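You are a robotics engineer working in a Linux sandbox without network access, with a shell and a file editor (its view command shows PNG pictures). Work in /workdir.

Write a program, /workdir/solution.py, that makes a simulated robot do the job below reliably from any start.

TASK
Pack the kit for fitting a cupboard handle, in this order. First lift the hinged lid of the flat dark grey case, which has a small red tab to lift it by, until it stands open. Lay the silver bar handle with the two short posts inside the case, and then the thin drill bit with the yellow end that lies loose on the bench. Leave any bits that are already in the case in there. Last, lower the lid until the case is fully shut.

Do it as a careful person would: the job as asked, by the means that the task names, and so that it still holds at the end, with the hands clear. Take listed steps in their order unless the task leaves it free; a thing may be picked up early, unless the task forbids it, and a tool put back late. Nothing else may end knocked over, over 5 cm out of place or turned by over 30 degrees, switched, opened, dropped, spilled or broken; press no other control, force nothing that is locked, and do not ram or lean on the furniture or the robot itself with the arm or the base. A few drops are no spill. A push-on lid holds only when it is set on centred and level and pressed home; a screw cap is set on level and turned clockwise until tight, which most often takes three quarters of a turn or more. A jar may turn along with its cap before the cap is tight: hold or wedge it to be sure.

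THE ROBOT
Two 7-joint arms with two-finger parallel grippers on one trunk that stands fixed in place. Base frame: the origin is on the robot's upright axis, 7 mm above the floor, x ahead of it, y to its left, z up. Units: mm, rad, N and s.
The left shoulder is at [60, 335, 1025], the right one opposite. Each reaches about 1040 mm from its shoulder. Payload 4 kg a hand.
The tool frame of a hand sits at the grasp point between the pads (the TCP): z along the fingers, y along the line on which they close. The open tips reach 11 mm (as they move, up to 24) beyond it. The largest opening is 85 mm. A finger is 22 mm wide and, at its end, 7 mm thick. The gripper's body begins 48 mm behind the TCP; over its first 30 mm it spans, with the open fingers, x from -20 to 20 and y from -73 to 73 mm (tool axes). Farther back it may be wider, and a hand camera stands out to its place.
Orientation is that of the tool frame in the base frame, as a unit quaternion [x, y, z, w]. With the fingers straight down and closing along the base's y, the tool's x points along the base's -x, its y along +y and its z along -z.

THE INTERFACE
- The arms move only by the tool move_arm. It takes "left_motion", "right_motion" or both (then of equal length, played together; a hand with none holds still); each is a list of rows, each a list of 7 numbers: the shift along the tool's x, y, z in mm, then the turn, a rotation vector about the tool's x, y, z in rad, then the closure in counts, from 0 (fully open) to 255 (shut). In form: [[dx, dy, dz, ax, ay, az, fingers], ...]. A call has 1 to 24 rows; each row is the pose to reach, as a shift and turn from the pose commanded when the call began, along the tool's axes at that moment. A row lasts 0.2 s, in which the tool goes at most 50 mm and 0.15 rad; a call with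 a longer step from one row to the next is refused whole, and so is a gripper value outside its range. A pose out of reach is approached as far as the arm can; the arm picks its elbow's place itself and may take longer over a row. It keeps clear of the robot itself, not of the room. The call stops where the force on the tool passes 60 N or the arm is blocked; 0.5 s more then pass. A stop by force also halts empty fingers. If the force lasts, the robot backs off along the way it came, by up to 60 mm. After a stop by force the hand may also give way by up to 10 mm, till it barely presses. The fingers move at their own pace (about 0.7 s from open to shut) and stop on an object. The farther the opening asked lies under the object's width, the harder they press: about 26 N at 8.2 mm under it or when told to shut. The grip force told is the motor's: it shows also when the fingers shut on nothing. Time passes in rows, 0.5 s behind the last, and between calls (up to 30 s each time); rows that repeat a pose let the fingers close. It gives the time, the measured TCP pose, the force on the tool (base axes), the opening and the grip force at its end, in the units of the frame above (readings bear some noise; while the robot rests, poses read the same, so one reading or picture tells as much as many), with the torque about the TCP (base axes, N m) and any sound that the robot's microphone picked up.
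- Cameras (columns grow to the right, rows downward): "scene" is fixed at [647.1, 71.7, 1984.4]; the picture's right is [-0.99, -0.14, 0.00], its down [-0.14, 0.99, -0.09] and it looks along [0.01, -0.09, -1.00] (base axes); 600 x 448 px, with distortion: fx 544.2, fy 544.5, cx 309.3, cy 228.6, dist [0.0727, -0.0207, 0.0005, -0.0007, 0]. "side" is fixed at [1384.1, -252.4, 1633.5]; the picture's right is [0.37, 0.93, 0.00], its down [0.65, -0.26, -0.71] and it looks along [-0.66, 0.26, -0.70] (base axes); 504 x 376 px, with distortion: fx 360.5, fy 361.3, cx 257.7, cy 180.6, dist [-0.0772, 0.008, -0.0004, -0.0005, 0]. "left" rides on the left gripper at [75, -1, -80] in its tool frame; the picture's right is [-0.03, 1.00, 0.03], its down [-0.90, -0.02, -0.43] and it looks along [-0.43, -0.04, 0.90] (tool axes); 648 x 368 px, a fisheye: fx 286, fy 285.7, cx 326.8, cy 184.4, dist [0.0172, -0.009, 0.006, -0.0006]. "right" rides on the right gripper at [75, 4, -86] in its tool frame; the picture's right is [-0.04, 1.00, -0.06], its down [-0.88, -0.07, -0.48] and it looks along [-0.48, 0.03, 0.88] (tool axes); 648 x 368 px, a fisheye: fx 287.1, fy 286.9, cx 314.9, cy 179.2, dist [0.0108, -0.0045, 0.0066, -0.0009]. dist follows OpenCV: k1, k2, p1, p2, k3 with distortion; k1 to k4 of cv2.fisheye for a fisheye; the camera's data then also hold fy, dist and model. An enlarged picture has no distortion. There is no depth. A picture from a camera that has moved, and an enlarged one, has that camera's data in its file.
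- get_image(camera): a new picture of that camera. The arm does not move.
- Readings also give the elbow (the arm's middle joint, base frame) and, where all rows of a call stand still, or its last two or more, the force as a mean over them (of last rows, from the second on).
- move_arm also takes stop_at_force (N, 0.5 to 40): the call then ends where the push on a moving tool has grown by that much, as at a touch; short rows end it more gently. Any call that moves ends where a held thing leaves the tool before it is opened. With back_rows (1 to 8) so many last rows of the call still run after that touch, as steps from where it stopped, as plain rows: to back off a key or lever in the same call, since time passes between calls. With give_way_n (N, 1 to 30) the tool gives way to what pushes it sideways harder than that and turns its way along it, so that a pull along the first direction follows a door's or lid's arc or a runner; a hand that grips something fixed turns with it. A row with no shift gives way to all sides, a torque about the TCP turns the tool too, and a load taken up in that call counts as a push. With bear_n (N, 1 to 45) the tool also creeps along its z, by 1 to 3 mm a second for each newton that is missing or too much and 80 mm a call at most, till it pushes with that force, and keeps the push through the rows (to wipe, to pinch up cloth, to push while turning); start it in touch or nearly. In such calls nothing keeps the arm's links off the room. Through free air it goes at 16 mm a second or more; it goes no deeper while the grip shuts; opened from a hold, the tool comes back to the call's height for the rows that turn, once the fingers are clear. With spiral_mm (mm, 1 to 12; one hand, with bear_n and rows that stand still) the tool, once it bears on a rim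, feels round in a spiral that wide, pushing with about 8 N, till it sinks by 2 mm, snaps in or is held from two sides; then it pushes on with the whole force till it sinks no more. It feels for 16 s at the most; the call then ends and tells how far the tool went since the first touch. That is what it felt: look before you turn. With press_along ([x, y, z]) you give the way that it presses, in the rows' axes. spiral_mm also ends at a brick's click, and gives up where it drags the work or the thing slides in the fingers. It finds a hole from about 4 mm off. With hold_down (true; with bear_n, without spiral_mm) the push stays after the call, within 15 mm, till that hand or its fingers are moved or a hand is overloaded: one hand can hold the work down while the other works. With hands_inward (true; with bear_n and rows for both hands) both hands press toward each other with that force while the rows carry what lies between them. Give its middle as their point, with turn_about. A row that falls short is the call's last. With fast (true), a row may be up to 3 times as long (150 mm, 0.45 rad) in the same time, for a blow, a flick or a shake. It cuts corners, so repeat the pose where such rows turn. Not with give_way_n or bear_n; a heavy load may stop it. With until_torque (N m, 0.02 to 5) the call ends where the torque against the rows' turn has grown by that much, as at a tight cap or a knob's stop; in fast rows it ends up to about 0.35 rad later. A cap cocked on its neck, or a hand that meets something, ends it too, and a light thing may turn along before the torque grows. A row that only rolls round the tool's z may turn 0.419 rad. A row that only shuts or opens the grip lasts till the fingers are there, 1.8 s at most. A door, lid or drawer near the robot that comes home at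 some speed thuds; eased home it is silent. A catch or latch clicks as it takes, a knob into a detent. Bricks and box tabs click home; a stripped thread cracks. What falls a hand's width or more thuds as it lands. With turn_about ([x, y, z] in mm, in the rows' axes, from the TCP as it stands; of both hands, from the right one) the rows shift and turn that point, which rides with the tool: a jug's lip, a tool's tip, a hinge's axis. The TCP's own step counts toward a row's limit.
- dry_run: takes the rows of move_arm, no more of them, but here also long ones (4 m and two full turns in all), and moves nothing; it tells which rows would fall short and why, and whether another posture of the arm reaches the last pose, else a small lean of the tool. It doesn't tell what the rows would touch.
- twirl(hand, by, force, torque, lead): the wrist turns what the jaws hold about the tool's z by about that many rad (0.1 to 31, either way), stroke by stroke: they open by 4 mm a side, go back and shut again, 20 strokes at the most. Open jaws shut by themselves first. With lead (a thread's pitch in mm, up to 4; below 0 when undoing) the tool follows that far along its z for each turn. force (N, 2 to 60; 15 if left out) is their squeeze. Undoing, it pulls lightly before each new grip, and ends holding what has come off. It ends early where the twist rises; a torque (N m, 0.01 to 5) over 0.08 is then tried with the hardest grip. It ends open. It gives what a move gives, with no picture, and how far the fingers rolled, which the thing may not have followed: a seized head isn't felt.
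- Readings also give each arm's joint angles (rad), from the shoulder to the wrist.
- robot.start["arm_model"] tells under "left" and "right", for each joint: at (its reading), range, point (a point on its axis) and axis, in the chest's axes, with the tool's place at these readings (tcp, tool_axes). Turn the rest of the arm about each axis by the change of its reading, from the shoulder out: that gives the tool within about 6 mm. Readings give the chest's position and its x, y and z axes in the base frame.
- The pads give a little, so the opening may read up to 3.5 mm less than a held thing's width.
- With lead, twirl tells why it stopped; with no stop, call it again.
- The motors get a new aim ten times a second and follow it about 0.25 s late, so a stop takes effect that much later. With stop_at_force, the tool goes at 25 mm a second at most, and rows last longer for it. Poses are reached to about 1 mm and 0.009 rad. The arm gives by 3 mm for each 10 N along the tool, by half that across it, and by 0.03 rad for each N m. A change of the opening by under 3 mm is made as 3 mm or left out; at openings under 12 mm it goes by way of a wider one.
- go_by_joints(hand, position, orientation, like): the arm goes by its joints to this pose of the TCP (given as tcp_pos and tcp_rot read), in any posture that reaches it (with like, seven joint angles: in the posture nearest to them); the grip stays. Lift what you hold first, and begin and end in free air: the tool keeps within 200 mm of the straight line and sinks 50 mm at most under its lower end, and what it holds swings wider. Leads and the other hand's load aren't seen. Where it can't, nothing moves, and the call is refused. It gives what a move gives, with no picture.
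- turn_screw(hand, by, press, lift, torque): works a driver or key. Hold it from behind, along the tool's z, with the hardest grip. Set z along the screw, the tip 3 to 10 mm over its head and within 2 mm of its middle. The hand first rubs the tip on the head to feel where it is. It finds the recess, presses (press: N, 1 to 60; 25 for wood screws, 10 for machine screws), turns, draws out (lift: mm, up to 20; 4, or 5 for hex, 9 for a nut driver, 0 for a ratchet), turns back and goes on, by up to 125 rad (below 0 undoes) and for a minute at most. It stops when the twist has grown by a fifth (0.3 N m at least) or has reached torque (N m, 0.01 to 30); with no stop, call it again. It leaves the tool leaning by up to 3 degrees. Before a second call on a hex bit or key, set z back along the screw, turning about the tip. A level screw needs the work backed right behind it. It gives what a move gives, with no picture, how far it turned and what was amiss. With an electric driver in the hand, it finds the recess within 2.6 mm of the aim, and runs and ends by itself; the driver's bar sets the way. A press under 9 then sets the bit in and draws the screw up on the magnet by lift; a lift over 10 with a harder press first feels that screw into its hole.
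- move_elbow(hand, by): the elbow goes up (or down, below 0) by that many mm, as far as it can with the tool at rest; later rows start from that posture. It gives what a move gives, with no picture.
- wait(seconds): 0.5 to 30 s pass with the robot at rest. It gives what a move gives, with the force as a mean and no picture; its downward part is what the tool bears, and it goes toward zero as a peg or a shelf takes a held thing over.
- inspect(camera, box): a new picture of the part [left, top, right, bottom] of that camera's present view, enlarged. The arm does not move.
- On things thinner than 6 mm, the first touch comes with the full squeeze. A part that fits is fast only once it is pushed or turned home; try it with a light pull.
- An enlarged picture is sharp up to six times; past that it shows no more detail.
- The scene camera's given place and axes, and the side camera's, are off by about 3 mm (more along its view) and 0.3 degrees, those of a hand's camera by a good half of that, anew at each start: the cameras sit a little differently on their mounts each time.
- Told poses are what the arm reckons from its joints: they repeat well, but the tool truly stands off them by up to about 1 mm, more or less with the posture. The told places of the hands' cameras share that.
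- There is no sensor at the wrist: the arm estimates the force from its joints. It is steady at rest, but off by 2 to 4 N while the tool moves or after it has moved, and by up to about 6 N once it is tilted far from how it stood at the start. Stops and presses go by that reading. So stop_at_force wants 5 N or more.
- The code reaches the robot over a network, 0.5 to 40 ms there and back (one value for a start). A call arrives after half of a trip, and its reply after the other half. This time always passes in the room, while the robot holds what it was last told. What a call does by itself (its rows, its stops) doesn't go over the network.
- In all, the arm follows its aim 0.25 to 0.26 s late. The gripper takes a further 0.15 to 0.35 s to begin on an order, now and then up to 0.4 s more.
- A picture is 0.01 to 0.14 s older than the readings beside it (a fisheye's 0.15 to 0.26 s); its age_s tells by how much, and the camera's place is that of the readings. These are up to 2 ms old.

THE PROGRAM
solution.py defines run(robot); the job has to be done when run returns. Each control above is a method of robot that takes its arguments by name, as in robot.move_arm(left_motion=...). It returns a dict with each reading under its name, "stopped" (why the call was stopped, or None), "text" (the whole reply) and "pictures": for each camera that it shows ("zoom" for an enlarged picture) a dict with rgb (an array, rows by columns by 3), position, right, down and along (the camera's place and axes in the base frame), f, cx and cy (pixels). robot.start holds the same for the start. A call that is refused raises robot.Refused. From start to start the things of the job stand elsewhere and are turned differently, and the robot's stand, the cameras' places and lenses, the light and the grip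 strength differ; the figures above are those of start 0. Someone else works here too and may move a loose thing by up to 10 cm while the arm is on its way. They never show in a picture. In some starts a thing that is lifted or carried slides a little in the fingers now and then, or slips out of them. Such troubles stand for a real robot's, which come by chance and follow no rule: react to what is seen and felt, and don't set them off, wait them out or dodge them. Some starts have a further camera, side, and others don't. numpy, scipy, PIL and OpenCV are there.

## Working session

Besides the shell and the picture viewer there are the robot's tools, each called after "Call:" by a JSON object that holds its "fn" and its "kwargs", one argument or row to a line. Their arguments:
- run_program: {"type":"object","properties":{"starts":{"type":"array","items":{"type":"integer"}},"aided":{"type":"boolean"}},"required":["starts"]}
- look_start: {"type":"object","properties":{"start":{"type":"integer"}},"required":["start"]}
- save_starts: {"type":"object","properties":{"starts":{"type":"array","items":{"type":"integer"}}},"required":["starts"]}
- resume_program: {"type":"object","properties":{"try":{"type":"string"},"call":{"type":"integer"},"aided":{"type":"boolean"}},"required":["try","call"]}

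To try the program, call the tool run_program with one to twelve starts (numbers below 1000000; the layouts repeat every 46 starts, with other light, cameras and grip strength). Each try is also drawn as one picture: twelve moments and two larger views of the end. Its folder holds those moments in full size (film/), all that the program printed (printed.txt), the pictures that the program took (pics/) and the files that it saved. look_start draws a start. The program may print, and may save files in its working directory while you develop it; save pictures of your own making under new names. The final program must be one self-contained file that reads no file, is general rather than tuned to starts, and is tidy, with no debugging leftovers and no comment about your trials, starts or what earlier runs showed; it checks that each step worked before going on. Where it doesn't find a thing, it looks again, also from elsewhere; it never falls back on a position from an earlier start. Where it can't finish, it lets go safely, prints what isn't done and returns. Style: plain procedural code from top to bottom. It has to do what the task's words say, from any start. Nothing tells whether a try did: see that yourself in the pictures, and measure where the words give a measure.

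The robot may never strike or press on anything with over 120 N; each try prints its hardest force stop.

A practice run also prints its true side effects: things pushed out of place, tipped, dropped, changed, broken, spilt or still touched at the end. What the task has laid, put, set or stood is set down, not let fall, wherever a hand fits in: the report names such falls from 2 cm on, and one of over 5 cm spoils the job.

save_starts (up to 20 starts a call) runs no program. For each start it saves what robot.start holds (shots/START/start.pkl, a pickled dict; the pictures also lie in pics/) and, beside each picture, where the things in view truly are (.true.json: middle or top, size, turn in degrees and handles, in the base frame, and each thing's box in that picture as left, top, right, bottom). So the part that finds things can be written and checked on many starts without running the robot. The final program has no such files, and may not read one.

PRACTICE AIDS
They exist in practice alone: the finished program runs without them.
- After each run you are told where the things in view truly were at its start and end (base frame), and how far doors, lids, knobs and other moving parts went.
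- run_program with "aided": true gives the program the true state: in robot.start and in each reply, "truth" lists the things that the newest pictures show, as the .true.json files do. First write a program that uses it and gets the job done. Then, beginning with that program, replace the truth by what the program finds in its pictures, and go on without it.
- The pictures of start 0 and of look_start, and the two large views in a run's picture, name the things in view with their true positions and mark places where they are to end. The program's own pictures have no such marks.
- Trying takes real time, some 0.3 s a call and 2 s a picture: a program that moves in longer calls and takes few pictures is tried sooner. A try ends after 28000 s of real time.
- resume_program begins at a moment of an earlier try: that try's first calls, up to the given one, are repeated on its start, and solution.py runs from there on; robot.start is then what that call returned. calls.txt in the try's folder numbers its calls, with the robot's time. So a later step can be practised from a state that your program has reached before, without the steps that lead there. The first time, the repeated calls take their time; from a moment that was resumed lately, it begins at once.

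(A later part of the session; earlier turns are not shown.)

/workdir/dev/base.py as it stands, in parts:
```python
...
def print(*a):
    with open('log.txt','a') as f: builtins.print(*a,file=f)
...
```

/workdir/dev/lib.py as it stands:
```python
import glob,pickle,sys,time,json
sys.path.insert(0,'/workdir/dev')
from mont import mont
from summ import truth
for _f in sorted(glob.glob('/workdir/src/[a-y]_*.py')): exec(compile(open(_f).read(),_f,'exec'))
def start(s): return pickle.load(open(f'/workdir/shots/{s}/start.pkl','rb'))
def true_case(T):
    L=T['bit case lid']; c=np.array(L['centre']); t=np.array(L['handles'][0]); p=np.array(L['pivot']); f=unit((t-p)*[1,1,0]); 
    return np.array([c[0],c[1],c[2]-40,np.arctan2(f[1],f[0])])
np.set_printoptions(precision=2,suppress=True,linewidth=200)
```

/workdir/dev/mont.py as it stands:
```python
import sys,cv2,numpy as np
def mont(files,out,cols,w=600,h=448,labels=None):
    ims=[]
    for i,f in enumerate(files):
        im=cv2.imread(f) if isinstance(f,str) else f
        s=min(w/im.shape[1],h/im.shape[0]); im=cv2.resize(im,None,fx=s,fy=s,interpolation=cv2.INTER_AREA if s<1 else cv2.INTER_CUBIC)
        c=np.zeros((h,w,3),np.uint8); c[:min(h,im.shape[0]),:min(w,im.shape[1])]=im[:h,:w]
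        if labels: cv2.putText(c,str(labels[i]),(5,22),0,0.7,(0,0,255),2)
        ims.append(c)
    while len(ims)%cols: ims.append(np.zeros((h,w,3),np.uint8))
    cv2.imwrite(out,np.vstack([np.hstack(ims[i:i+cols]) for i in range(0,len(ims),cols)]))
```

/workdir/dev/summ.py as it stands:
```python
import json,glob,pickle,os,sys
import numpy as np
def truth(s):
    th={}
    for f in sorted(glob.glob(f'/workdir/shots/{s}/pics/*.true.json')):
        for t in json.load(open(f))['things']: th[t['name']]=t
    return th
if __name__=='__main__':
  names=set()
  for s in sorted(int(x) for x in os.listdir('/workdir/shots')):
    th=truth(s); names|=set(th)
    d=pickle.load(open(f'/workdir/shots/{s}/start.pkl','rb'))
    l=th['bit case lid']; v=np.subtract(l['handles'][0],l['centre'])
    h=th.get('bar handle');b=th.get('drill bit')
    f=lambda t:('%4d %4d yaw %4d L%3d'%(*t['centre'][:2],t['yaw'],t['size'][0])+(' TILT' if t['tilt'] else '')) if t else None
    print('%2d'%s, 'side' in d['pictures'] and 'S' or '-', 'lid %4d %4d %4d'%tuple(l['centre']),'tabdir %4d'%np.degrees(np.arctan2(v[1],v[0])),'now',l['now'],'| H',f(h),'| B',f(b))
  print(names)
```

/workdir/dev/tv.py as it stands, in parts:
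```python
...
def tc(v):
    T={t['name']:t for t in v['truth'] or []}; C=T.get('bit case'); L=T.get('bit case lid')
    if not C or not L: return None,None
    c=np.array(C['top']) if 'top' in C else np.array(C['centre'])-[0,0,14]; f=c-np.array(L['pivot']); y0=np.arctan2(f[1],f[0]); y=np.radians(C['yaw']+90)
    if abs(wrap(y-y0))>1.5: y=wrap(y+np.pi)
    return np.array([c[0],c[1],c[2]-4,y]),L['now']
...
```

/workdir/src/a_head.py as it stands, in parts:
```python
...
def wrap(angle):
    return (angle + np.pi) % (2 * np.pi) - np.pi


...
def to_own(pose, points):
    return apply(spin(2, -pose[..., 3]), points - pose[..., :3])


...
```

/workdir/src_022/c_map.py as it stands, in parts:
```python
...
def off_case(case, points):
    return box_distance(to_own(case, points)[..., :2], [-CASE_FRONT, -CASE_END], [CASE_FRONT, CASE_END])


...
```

Call:
{"fn": "run_program", "kwargs": {
  "starts": [28,32,37,42,70,86,76,44,45,89,73,46],
  "aided": true
}}

```text
start 28: the program ran to its end; ended at 526 s after 230 calls; force stops 0; side effects: none; picture: runs/050_start28/film.png
truly, at the start (base frame, mm): bit case lid middle [771.0, 306.0, 895.0], turned to -0.0 degrees (shut 0.0, open 100.0); bar handle middle [876.0, -103.0, 860.0], turned -46.0 degrees; bit case top [770.0, 305.0, 859.0], turned 168.0 degrees; drill bit middle [698.0, -17.0, 863.0], turned 81.0 degrees
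truly, at the end (base frame, mm): bit case lid middle [768.0, 306.0, 895.0], turned to -0.0 degrees (shut 0.0, open 100.0); bar handle middle [781.0, 339.0, 868.0], turned 166.0 degrees; bit case top [768.0, 304.0, 859.0], turned 165.0 degrees; drill bit middle [712.0, 315.0, 867.0], turned -16.0 degrees
truly, parts that move: bit case lid turns from 0 (shut) to 100 (open) degrees: -0 at the start, -0 to 99.7 on the way, -0 at the end
The handle and the bit are in the case, and the lid is shut.

start 32: the program ran to its end; ended at 315 s after 137 calls; force stops 0; side effects: none; picture: runs/050_start32/film.png
truly, at the start (base frame, mm): bit case lid middle [735.0, 94.0, 899.0], turned to -0.0 degrees (shut 0.0, open 100.0); bar handle middle [715.0, -172.0, 865.0], turned 88.0 degrees; bit case top [735.0, 95.0, 863.0], turned -11.0 degrees; drill bit middle [544.0, -98.0, 867.0], turned 138.0 degrees; sealant cartridge middle [31.0, 571.0, 916.0], turned -3.0 degrees
truly, at the end (base frame, mm): bit case lid middle [734.0, 92.0, 899.0], turned to -0.0 degrees (shut 0.0, open 100.0); bar handle middle [722.0, 57.0, 869.0], turned -10.0 degrees; bit case top [734.0, 94.0, 863.0], turned -10.0 degrees; drill bit middle [790.0, 85.0, 871.0], turned 170.0 degrees; sealant cartridge middle [31.0, 571.0, 916.0], turned -3.0 degrees
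truly, parts that move: bit case lid turns from 0 (shut) to 100 (open) degrees: -0 at the start, -0 to 98.1 on the way, -0 at the end
The handle and the bit are in the case, and the lid is shut.

start 37: the program ran to its end; ended at 311 s after 137 calls; force stops 0; side effects: none; picture: runs/050_start37/film.png
truly, at the start (base frame, mm): bit case lid middle [597.0, -21.0, 888.0], turned to -0.0 degrees (shut 0.0, open 100.0); bar handle middle [659.0, -303.0, 854.0], turned -40.0 degrees; bit case top [598.0, -22.0, 852.0], turned -153.0 degrees; drill bit middle [530.0, -282.0, 856.0], turned 76.0 degrees; bit case middle [598.0, -22.0, 866.0], turned -153.0 degrees
truly, at the end (base frame, mm): bit case lid middle [596.0, -20.0, 888.0], turned to -0.0 degrees (shut 0.0, open 100.0); bar handle middle [583.0, 19.0, 858.0], turned -152.0 degrees; bit case top [597.0, -21.0, 852.0], turned -152.0 degrees; drill bit middle [549.0, -51.0, 860.0], turned 28.0 degrees; sealant cartridge middle [108.0, 531.0, 906.0], turned -5.0 degrees
truly, parts that move: bit case lid turns from 0 (shut) to 100 (open) degrees: -0 at the start, -0 to 99.9 on the way, -0 at the end
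The handle and the bit are in the case, and the lid is shut.

start 42: the program ran to its end; ended at 375 s after 159 calls; force stops 0; side effects: none; picture: runs/050_start42/film.png
truly, at the start (base frame, mm): bit case lid middle [822.0, 1.0, 889.0], turned to -0.0 degrees (shut 0.0, open 100.0); bar handle middle [767.0, -221.0, 854.0], turned 7.0 degrees; bit case top [821.0, 2.0, 853.0], turned 51.0 degrees; drill bit middle [609.0, -227.0, 857.0], turned 100.0 degrees
truly, at the end (base frame, mm): bit case lid middle [813.0, -2.0, 889.0], turned to -0.0 degrees (shut 0.0, open 100.0); bar handle middle [836.0, -27.0, 863.0], turned 55.0 degrees; bit case top [812.0, -2.0, 853.0], turned 55.0 degrees; drill bit middle [839.0, 46.0, 861.0], turned -125.0 degrees; sealant cartridge middle [69.0, 571.0, 906.0], turned -2.0 degrees
truly, parts that move: bit case lid turns from 0 (shut) to 100 (open) degrees: -0 at the start, -0 to 97.6 on the way, -0 at the end
The handle and the bit are in the case, and the lid is shut.

start 70: the program ran to its end; ended at 316 s after 141 calls; force stops 0; side effects: none; picture: runs/050_start70/film.png
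truly, at the start (base frame, mm): bit case lid middle [663.0, -699.0, 890.0], turned to -0.0 degrees (shut 0.0, open 100.0); bar handle middle [505.0, -930.0, 856.0], turned -36.0 degrees; bit case top [664.0, -699.0, 854.0], turned -110.0 degrees; drill bit middle [350.0, -758.0, 858.0], turned 178.0 degrees; screw box middle [511.0, 310.0, 1237.0], turned -52.0 degrees
truly, at the end (base frame, mm): bit case lid middle [663.0, -702.0, 890.0], turned to -0.0 degrees (shut 0.0, open 100.0); bar handle middle [634.0, -677.0, 863.0], turned -111.0 degrees; bit case top [664.0, -703.0, 854.0], turned -111.0 degrees; drill bit middle [634.0, -792.0, 862.0], turned -21.0 degrees; spray can middle [411.0, 369.0, 1300.0], turned -49.0 degrees; screw box middle [511.0, 310.0, 1237.0], turned -52.0 degrees; oak stain tin middle [336.0, 479.0, 1250.0], turned -52.0 degrees; sealant cartridge middle [466.0, 291.0, 907.0], turned -49.0 degrees; sealant cartridge middle [391.0, 378.0, 907.0], turned -52.0 degrees
truly, parts that move: bit case lid turns from 0 (shut) to 100 (open) degrees: -0 at the start, -0 to 100 on the way, -0 at the end
The handle and the bit are in the case, and the lid is shut.

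start 86: the program ran to its end; ended at 313 s after 147 calls; force stops 0; side effects: bit was pushed out of place; bit was pushed out of place; picture: runs/050_start86/film.png
truly, at the start (base frame, mm): bit case lid middle [510.0, 839.0, 891.0], turned to -0.0 degrees (shut 0.0, open 100.0); bar handle middle [595.0, 487.0, 858.0], turned -85.0 degrees; bit case top [510.0, 838.0, 855.0], turned 160.0 degrees; drill bit middle [329.0, 425.0, 859.0], turned -57.0 degrees
truly, at the end (base frame, mm): bit case lid middle [511.0, 839.0, 891.0], turned to -0.0 degrees (shut 0.0, open 100.0); bar handle middle [488.0, 828.0, 862.0], turned 159.0 degrees; bit case top [511.0, 838.0, 855.0], turned 159.0 degrees; drill bit middle [560.0, 836.0, 863.0], turned 159.0 degrees
truly, parts that move: bit case lid turns from 0 (shut) to 100 (open) degrees: -0 at the start, -0 to 100 on the way, -0 at the end
The handle and the bit are in the case, and the lid is shut.

start 76: the program ran to its end; ended at 393 s after 165 calls; force stops 0; side effects: none; picture: runs/050_start76/film.png
truly, at the start (base frame, mm): bit case lid middle [755.0, 169.0, 886.0], turned to -0.0 degrees (shut 0.0, open 100.0); bar handle middle [651.0, -319.0, 852.0], turned -105.0 degrees; bit case top [756.0, 169.0, 850.0], turned -113.0 degrees; drill bit middle [456.0, 53.0, 854.0], turned -29.0 degrees
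truly, at the end (base frame, mm): bit case lid middle [753.0, 167.0, 886.0], turned to -0.0 degrees (shut 0.0, open 100.0); bar handle middle [724.0, 187.0, 860.0], turned -114.0 degrees; bit case top [755.0, 167.0, 850.0], turned -114.0 degrees; drill bit middle [737.0, 115.0, 858.0], turned 66.0 degrees
truly, parts that move: bit case lid turns from 0 (shut) to 100 (open) degrees: -0 at the start, -0 to 99.1 on the way, -0 at the end
The handle and the bit are in the case, and the lid is shut.

start 44: the program ran to its end; ended at 409 s after 173 calls; force stops 0; side effects: none; picture: runs/050_start44/film.png
truly, at the start (base frame, mm): bit case lid middle [592.0, 284.0, 891.0], turned to -0.0 degrees (shut 0.0, open 100.0); bar handle middle [781.0, -37.0, 857.0], turned 178.0 degrees; bit case top [592.0, 286.0, 855.0], turned 8.0 degrees; drill bit middle [599.0, -98.0, 859.0], turned -8.0 degrees
truly, at the end (base frame, mm): bit case lid middle [591.0, 286.0, 891.0], turned to -0.0 degrees (shut 0.0, open 100.0); bar handle middle [596.0, 251.0, 865.0], turned 9.0 degrees; bit case top [591.0, 287.0, 855.0], turned 9.0 degrees; drill bit middle [639.0, 300.0, 863.0], turned -171.0 degrees; drill bit middle [579.0, 303.0, 862.0], turned 9.0 degrees; drill bit middle [593.0, 342.0, 862.0], turned 9.0 degrees; drill bit middle [604.0, 271.0, 862.0], turned 9.0 degrees; bit case middle [591.0, 287.0, 869.0], turned 9.0 degrees
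truly, parts that move: bit case lid turns from 0 (shut) to 100 (open) degrees: -0 at the start, -0 to 98.7 on the way, -0 at the end
The handle and the bit are in the case, and the lid is shut.

start 45: the program ran to its end; ended at 302 s after 142 calls; force stops 0; side effects: none; picture: runs/050_start45/film.png
truly, at the start (base frame, mm): bit case lid middle [602.0, 388.0, 894.0], turned to -0.0 degrees (shut 0.0, open 100.0); bar handle middle [739.0, -125.0, 860.0], turned 111.0 degrees; bit case top [604.0, 388.0, 858.0], turned -65.0 degrees; drill bit middle [571.0, -8.0, 862.0], turned 109.0 degrees; bit case middle [604.0, 388.0, 872.0], turned -65.0 degrees
truly, at the end (base frame, mm): bit case lid middle [604.0, 388.0, 894.0], turned to -0.0 degrees (shut 0.0, open 100.0); bar handle middle [568.0, 377.0, 868.0], turned -63.0 degrees; bit case top [606.0, 389.0, 858.0], turned -65.0 degrees; drill bit middle [632.0, 336.0, 866.0], turned 115.0 degrees; drill bit middle [594.0, 372.0, 865.0], turned -65.0 degrees; bit case middle [606.0, 389.0, 872.0], turned -65.0 degrees; drill bit middle [617.0, 404.0, 865.0], turned -64.0 degrees
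truly, parts that move: bit case lid turns from 0 (shut) to 100 (open) degrees: -0 at the start, -0 to 99.4 on the way, -0 at the end
The handle and the bit are in the case, and the lid is shut.

start 89: the program ran to its end; ended at 384 s after 163 calls; force stops 0; side effects: none; picture: runs/050_start89/film.png
truly, at the start (base frame, mm): bit case lid middle [901.0, 109.0, 883.0], turned to -0.0 degrees (shut 0.0, open 100.0); bar handle middle [791.0, -224.0, 849.0], turned 109.0 degrees; bit case top [900.0, 110.0, 847.0], turned 40.0 degrees; drill bit middle [688.0, -45.0, 851.0], turned 172.0 degrees
truly, at the end (base frame, mm): bit case lid middle [899.0, 106.0, 883.0], turned to -0.0 degrees (shut 0.0, open 100.0); bar handle middle [921.0, 74.0, 853.0], turned 42.0 degrees; bit case top [898.0, 107.0, 847.0], turned 43.0 degrees; drill bit middle [934.0, 146.0, 855.0], turned -137.0 degrees; spray can middle [-4.0, 554.0, 1293.0], turned 0.0 degrees; sealant cartridge middle [90.0, 544.0, 901.0], turned -1.0 degrees
truly, parts that move: bit case lid turns from 0 (shut) to 100 (open) degrees: -0 at the start, -0 to 100 on the way, -0 at the end
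The handle and the bit are in the case, and the lid is shut.

start 73: the program ran to its end; ended at 528 s after 238 calls; force stops 0; side effects: none; picture: runs/050_start73/film.png
truly, at the start (base frame, mm): bit case lid middle [870.0, 118.0, 889.0], turned to -0.0 degrees (shut 0.0, open 100.0); bar handle middle [692.0, -107.0, 855.0], turned 89.0 degrees; bit case top [868.0, 118.0, 853.0], turned 105.0 degrees; drill bit middle [541.0, -115.0, 857.0], turned 85.0 degrees
truly, at the end (base frame, mm): bit case lid middle [867.0, 114.0, 889.0], turned to -0.0 degrees (shut 0.0, open 100.0); bar handle middle [904.0, 103.0, 863.0], turned 96.0 degrees; bit case top [866.0, 114.0, 853.0], turned 96.0 degrees; drill bit middle [856.0, 167.0, 864.0], turned -113.0 degrees
truly, parts that move: bit case lid turns from 0 (shut) to 100 (open) degrees: -0 at the start, -0 to 100 on the way, -0 at the end
Not done: the case isn't back at its place.

start 46: the program ran to its end; ended at 408 s after 182 calls; force stops 0; side effects: none; picture: runs/050_start46/film.png
truly, at the start (base frame, mm): bit case lid middle [854.0, 122.0, 883.0], turned to -0.0 degrees (shut 0.0, open 100.0); bar handle middle [972.0, -232.0, 849.0], turned 44.0 degrees; bit case top [855.0, 122.0, 847.0], turned -51.0 degrees; drill bit middle [762.0, -238.0, 851.0], turned 76.0 degrees
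truly, at the end (base frame, mm): bit case lid middle [856.0, 122.0, 883.0], turned to -0.0 degrees (shut 0.0, open 100.0); bar handle middle [824.0, 107.0, 857.0], turned -52.0 degrees; bit case top [858.0, 123.0, 847.0], turned -53.0 degrees; drill bit middle [894.0, 82.0, 855.0], turned 127.0 degrees; screw box middle [103.0, 617.0, 1231.0], turned -4.0 degrees; spray can middle [-8.0, 582.0, 1293.0], turned -1.0 degrees; sealant cartridge middle [87.0, 571.0, 901.0], turned -1.0 degrees
truly, parts that move: bit case lid turns from 0 (shut) to 100 (open) degrees: -0 at the start, -0 to 100 on the way, -0 at the end
The handle and the bit are in the case, and the lid is shut.
```

```bash
cd /workdir; python3 dev/sm.py runs/050_* | sed 's/The handle and the bit are in the case, and the lid is shut./OK/'
```

```text
28: |OPE slideT relT7 lid98/99.1(0.9) lid98/99.1(0.9) |HAN scene notran s0.74 drawF notran s0.58 scene s1.03 notran s0.74 drawT s0.99 laid-2 !carry scene fallen0.20/0.87 drawF sh0 scene s0.92 notran s0.95 drawF notran s0.98 drawT s0.96 SLIP@142 laid39 !carry scene fallen0.90/0.87 sh76 scene s0.92 s0.97 laid5 sh2492 |BIT scene s1.01 laid4 sh896 |SHU lid99/99.1(0.9) pr5.5 fl-0.1 |BAC slideT fl-0.2 OK
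32: |OPE slideT relT2 lid97/98.1(0.9) lid97/98.1(0.9) |HAN scene s0.95 laid5 sh3356 |BIT scene s1.0 laid1 sh812 |SHU lid97/98.1(0.9) fl-0.2 |BAC slideT fl-1.1 OK
37: |OPE slideT relT3 lid97/99.8(0.9) lid99/99.8(0.9) |HAN scene s0.75 laid1 sh2948 |BIT scene s0.85 laid1 sh764 |SHU lid97/99.9(0.9) fl-1.1 |BAC slideT fl-1.1 OK
42: |OPE slideT relT3 lid97/97.3(0.9) lid96/97.3(0.9) |HAN scene s0.95 laid2 !carry scene fallen0.90/0.87 sh40 scene s1.05 s0.97 laid5 sh3336 |BIT scene s0.97 laid1 sh772 |SHU lid96/97.3(0.9) pr5.8 fl-0.0 |BAC slideT fl0.51 OK
44: |OPE slideT relT1 lid99/97.8(0.9) lid98/97.8(0.9) |HAN scene s0.88 laid-4 !carry scene fallen0.21/0.61 drawF sh8 scene s0.52 scene s0.47 scene s0.13 scene s0.09 scene s0.08 s0.75 notran s0.92 drawT s0.85 laid5 sh3508 |BIT scene s1.01 laid1 sh1232 |SHU lid97/97.8(0.9) fl-1.1 |BAC slideT fl-1.1 OK
45: |OPE slideT relT1 lid98/98.7(0.9) lid98/98.7(0.9) |HAN scene s0.95 laid7 sh3168 |BIT scene s1.01 laid2 sh1248 |SHU lid98/98.7(0.9) pr3.7 fl-0.2 |BAC slideT fl-0.2 OK
46: |OPE slideT relT9 lid99/99.9(0.9) lid100/99.9(0.9) |HAN scene notran s0.92 drawF notran s0.94 drawF notran s0.96 drawT s0.68 s0.77 notran s1.02 drawT s1.0 laid5 sh3356 |BIT scene s0.93 laid2 sh812 |SHU lid100/99.9(0.9) pr6.1 fl-0.0 |BAC slideT fl-0.1 OK
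70: |OPE slideT relT1 lid100/99.6(0.9) lid99/99.6(0.9) |HAN scene s0.91 laid6 sh1700 |BIT scene s1.0 laid2 sh1216 |SHU lid99/99.6(0.9) fl-0.4 |BAC slideT fl-0.1 OK
73: |OPE nowork drawT slideT relT2 lid98/99.0(0.9) lid98/99.0(0.9) |HAN scene s0.88 SLIP@81 laid48 !carry scene fallen-0.05/-0.06 sh0 scene s1.07 s0.91 SLIP@100 laid49 !carry scene fallen-0.28/-0.49 sh0 scene s1.07 s0.92 laid7 !carry scene fallen0.83/0.77 sh0 scene s0.99 s0.85 laid10 sh3696 |BIT scene s1.04 laid2 sh1092 |SHU lid99/99.0(0.9) fl-0.0 |BAC slideT drawT drawT drawT drawT drawT !put_case_back fl-0.0 Not done: the case isn't back at its place.
76: |OPE slideT relT11 lid98/97.5(1.0) lid97/97.5(1.0) |HAN scene s0.8 laid-3 !carry scene fallen0.43/0.88 drawF sh0 scene s0.93 s0.97 laid7 sh4004 |BIT scene s0.93 laid1 sh700 |SHU lid98/97.5(1.0) pr6.2 fl0.14 |BAC slideT fl0.04 OK
86: |OPE slideT relT26 lid100/99.9(1.0) lid100/99.9(1.0) |HAN scene s0.87 laid1 sh3044 |BIT scene s0.91 laid1 sh1560 |SHU lid100/99.9(1.0) pr5.9 fl-0.0 |BAC slideT fl-0.0 OK
89: |OPE nowork drawT slideT relT3 lid99/100.0(0.9) lid101/100.0(0.8) |HAN scene notran s0.91 drawT s0.77 s0.93 laid1 sh2736 |BIT scene s0.87 laid1 sh1040 |SHU lid101/100.0(0.8) fl0.36 |BAC slideT drawT fl0.02 OK
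```

```bash
cd /workdir; ls -d runs/05* | tail -3; python3 - <<'E'
import sys; sys.path.insert(0,'dev')
from lib import *
from tv import tc
for f in sorted(glob.glob('/workdir/runs/050_start86/view*.pkl')):
    v=pickle.load(open(f,'rb')); c,lid=tc(v)
    if c is None: c=v['case']
    B=[np.r_[to_own(c,np.array(t['centre'])),np.degrees(wrap(np.radians(t['yaw'])-c[3]))].round().astype(int).tolist() for t in v['truth'] or [] if t['name'] in('drill bit','bar handle') and off_case(c,np.array(t['centre']))<0]
    if B: print(f[-6:-4],v['step'],v['camera'],(c*[1,1,1,57.3]).round(),B)
E
grep -nE "^lift|release|plan_work|heard" runs/050_start86/log.txt | sed 's/  */ /g' | cut -c1-150 | tail -32
```

```text
runs/050_start76
runs/050_start86
runs/050_start89
15 open left [416. 645. 851. -63.] [[44, 27, 12, 79], [54, 2, 12, 83], [69, 21, 12, 88]]
16 handle zoom [416. 645. 851. -63.] [[54, 2, 12, 83], [69, 21, 12, 88], [44, 27, 12, 79]]
17 handle left [416. 645. 851. -63.] [[69, 21, 12, 88], [44, 27, 12, 79], [54, 2, 12, 83]]
18 handle left [416. 645. 851. -63.] [[-17, 19, 11, 90], [44, 27, 12, 79], [54, 2, 12, 83], [69, 21, 12, 88]]
19 bit zoom [416. 645. 851. -63.] [[-17, 19, 11, 90], [54, 2, 12, 83], [69, 21, 12, 88], [44, 27, 12, 79]]
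20 bit left [416. 645. 851. -63.] [[-17, 19, 11, 90], [54, 2, 12, 83], [69, 21, 12, 88], [44, 27, 12, 79]]
21 bit left [416. 645. 851. -63.] [[-17, 19, 11, 90], [14, -47, 12, 90], [44, 27, 12, 79], [54, 2, 12, 83], [69, 21, 12, 88]]
22 shut left [416. 645. 851. -63.] [[-17, 19, 11, 90], [14, -47, 12, 90], [44, 27, 12, 79], [54, 2, 12, 83], [69, 21, 12, 88]]
23 back left [415. 650. 851. -64.] [[-18, 19, 11, 90], [15, -46, 12, 90], [69, 21, 11, 88], [54, 1, 12, 83], [44, 27, 12, 79]]
24 back left [415. 650. 851. -64.] [[-18, 19, 11, 90], [15, -46, 12, 90], [69, 21, 11, 88], [54, 1, 12, 83], [44, 27, 12, 79]]
25 back left [511. 838. 851.  69.] [[-18, 18, 11, 90], [16, -46, 12, 90], [69, 21, 11, 88], [54, 1, 12, 83], [44, 27, 12, 79]]
31:plan_work_place [] {'cost': 7.45, 'hand': 'left', 'pinch': [0.34, 0.0, -0.94], 'way': array([415.7, 644.2, 851.1, -62.7])} 1.2s
64:lift 0.0 push 0.0 [0. 0. 0.] [0. 0. 0.] [0. 0. 0.]
67:lift 0.0 push 3.2 [ 1.3 -2. -0.4] [ 0. 3.2 -0.7] [ 0. -3.6 -1.1]
70:lift 0.6 push 7.6 [ 2.1 -1.5 -0.3] [ 1. 3.8 -0.5] [ 1.5 -7.8 -0.5]
73:lift 2.8 push 14.8 [ 3.1 -2.5 0.1] [ 1.9 2.9 -0.2] [ 4.1 -14.5 0.3]
76:lift 5.2 push 18.0 [ 2.6 -2. 1.5] [1.5 3.4 1.2] [ 6.3 -17. 1. ]
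79:lift 3.5 push 18.9 [ 1.6 -2. 2.9] [0.4 3.6 2.7] [ 7.2 -17.5 0.7]
82:lift 7.9 push 17.6 [ 1. -1.5 3.9] [-0.1 4.1 3.7] [ 6.7 -16.3 4.7]
85:lift 9.4 push 18.9 [ 0.2 -0.9 5.3] [-1. 4.7 5. ] [ 6.8 -17.7 7.4]
88:lift 12.1 push 19.8 [-0.2 -0.7 6. ] [-1.3 5.3 5.7] [ 7.8 -18.3 9. ]
91:lift 17.7 push 19.3 [-0.3 -1.2 7. ] [-1.6 4.6 6.5] [ 7.7 -17.7 15.4]
94:lift 23.1 push 20.8 [-0.2 -0.9 7.3] [-1.5 5. 6.7] [ 6.1 -20.3 18.5]
97:lift 23.7 push 23.5 [-3.8 0.8 6.9] [-4. 6.6 2.6] [ 6. -23.3 21.7]
100:lift 25.9 push 24.3 [-4.8 1.4 7.8] [-5.3 7.3 3.2] [ 4.1 -25.2 23.8]
103:lift -5.4 push 20.8 [ 9.3 -20.2 28.2] [-3.3 5.8 -6. ] [ 4.3 -21.2 18.8]
106:release_catch ['left'] -> True case [416.5 645.1 851.1 -62.8] real 258
194: 122 move l n6 t262 [444.2 590.1 919. ] F [-4. -2.6 20.3] w 0.0 22.9 q [ 0.6 0.5 -0. 1.6 0. 1. -0. ] {'bear_n': 20} ['heard: click']
```

```bash
cd /workdir; sed -n '56,66p;101,108p' runs/050_start86/log.txt | sed 's/  */ /g' | cut -c1-140; cat dev/lag2.py | head -30
```

```text
 37 move l n12 t83 [458.1 565.4 902.2] F [ 1.1 -1. 1.9] w 62.3 0.0 q [ 0.8 0.6 0. 1.6 -0.5 1.1 -1. ] {'stop_at_force': 12} 
 38 move l n1 t85 [458.1 565.1 902.6] F [ 0.9 -0.2 2.2] w 49.9 32.5 q [ 0.8 0.6 0. 1.6 -0.5 1.1 -1. ] 
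take_shut_tab ['left'] -> True case [416.5 645.1 851.1 -62.8] real 177
 39 move l n1 t86 [457.7 565.1 905.8] F [ 0.4 0.1 -4.3] w 49.9 32.6 q [ 0.8 0.6 0. 1.6 -0.5 1.1 -1. ] 
 40 go_b r n0 t91 [476.9 499.9 918.3] F [3.3 1.3 1.1] w 85.3 0.1 q [ 0.9 1.2 -0. 0.7 1.2 0.6 -1.5] {'dq': 0.03} 
 41 move r n1 t93 [476.4 500.2 918.7] F [ 1.7 0.7 -0.6] w 0.0 20.2 q [ 0.9 1.2 -0. 0.7 1.2 0.6 -1.5] 
 42 move r n3 t94 [476.6 500. 878.9] F [ 2. 0.4 -0.3] w 0.0 20.3 q [ 0.9 1.3 0. 0.7 1.3 0.5 -1.6] 
 43 move r n10 t97 [454.8 540.1 878.2] F [4.8 0.8 0.3] w 0.0 20.2 q [ 1. 1.3 -0.1 0.6 1.2 0.5 -1.3] {'stop_at_force': 12} 
lift 0.0 push 0.0 [0. 0. 0.] [0. 0. 0.] [0. 0. 0.]
 44 move l n1 t98 [459.5 562.9 906.2] F [-0.1 4.3 -1.8] w 49.9 32.6 q [ 0.8 0.6 0. 1.6 -0.5 1.1 -1. ] 
 44 move r n1 t98 [454.8 543.3 877.5] F [ 4.8 -2.8 -0.8] w 0.0 20.2 q [ 1. 1.3 -0.1 0.5 1.2 0.5 -1.3] 
 56 move l n1 t107 [467.5 544.7 934.8] F [-9.1 8.6 3.6] w 49.9 32.6 q [ 0.7 0.5 0. 1.6 -0.5 1.2 -1.1] 
 56 move r n1 t107 [451.5 545.9 872.2] F [ 9.1 -20.4 19.1] w 0.0 19.5 q [ 1. 1.3 -0. 0.6 1.2 0.5 -1.4] 
lift -5.4 push 20.8 [ 9.3 -20.2 28.2] [-3.3 5.8 -6. ] [ 4.3 -21.2 18.8]
 57 move l n6 t108 [459.2 565.7 926.8] F [ 1.7 -2.5 2.2] w 49.9 32.7 q [ 0.8 0.6 0. 1.6 -0.5 1.2 -1. ] 
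 57 move r n6 t108 [455.9 540.3 878. ] F [2.6 2.7 0.1] w 0.0 20.3 q [ 1. 1.3 -0.1 0.5 1.2 0.5 -1.3] 
release_catch ['left'] -> True case [416.5 645.1 851.1 -62.8] real 258
 58 move r n8 t110 [475.1 499.6 919.2] F [ 3.7 1.5 -2. ] w 0.0 19.8 q [ 1. 1.2 -0. 0.7 1.2 0.6 -1.5] 
 59 go_b r n0 t116 [ 216.2 -145.9 1166.5] F [0.4 1.3 2. ] w 0.0 19.4 q [ 0.9 -0.2 -0. 1.7 -0. 1.6 -0. ] {'dq': 0.02} 
import sys,re,numpy as np,pickle,os
for d in sys.argv[1:]:
    L=open(d+'/log.txt').read().split('\n'); o=[]
    for i,l in enumerate(L):
        if l.startswith('take_shut_tab'): C=np.array(l.split('case [')[1].split(']')[0].split(),float); g=L[i-1].split(' w ')[1].split()[1] if ' w ' in L[i-1] else ''
        if l.startswith('lift'):
            v=[np.array(x.split(),float) for x in re.findall(r'\[([^]]*)\]',l)]; f=np.array([np.cos(C[3]/57.3),np.sin(C[3]/57.3),0])
            o.append((v[0]@f-v[1]@f-5,float(l.split()[3]),float(l.split()[1]),v[0][2]-v[1][2]))
        if l.startswith('release_catch'):
            s=''
            if os.path.exists(d+'/state_raise.pkl'):
                p=pickle.load(open(d+'/state_raise.pkl','rb'))['job']['lifting']; s='pitch %.0f skew %.0f bear %.0f'%tuple(np.degrees(np.arcsin([p['pinch'][0,2],p['pinch'][1,2],p['brace'][1,2]/.883])))
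            print(d.split('/')[-1].replace('start',''),g,s,' '.join('%.0f/%.0f/%.0f/%.0f'%e for e in o if e[1]>9)); break
```

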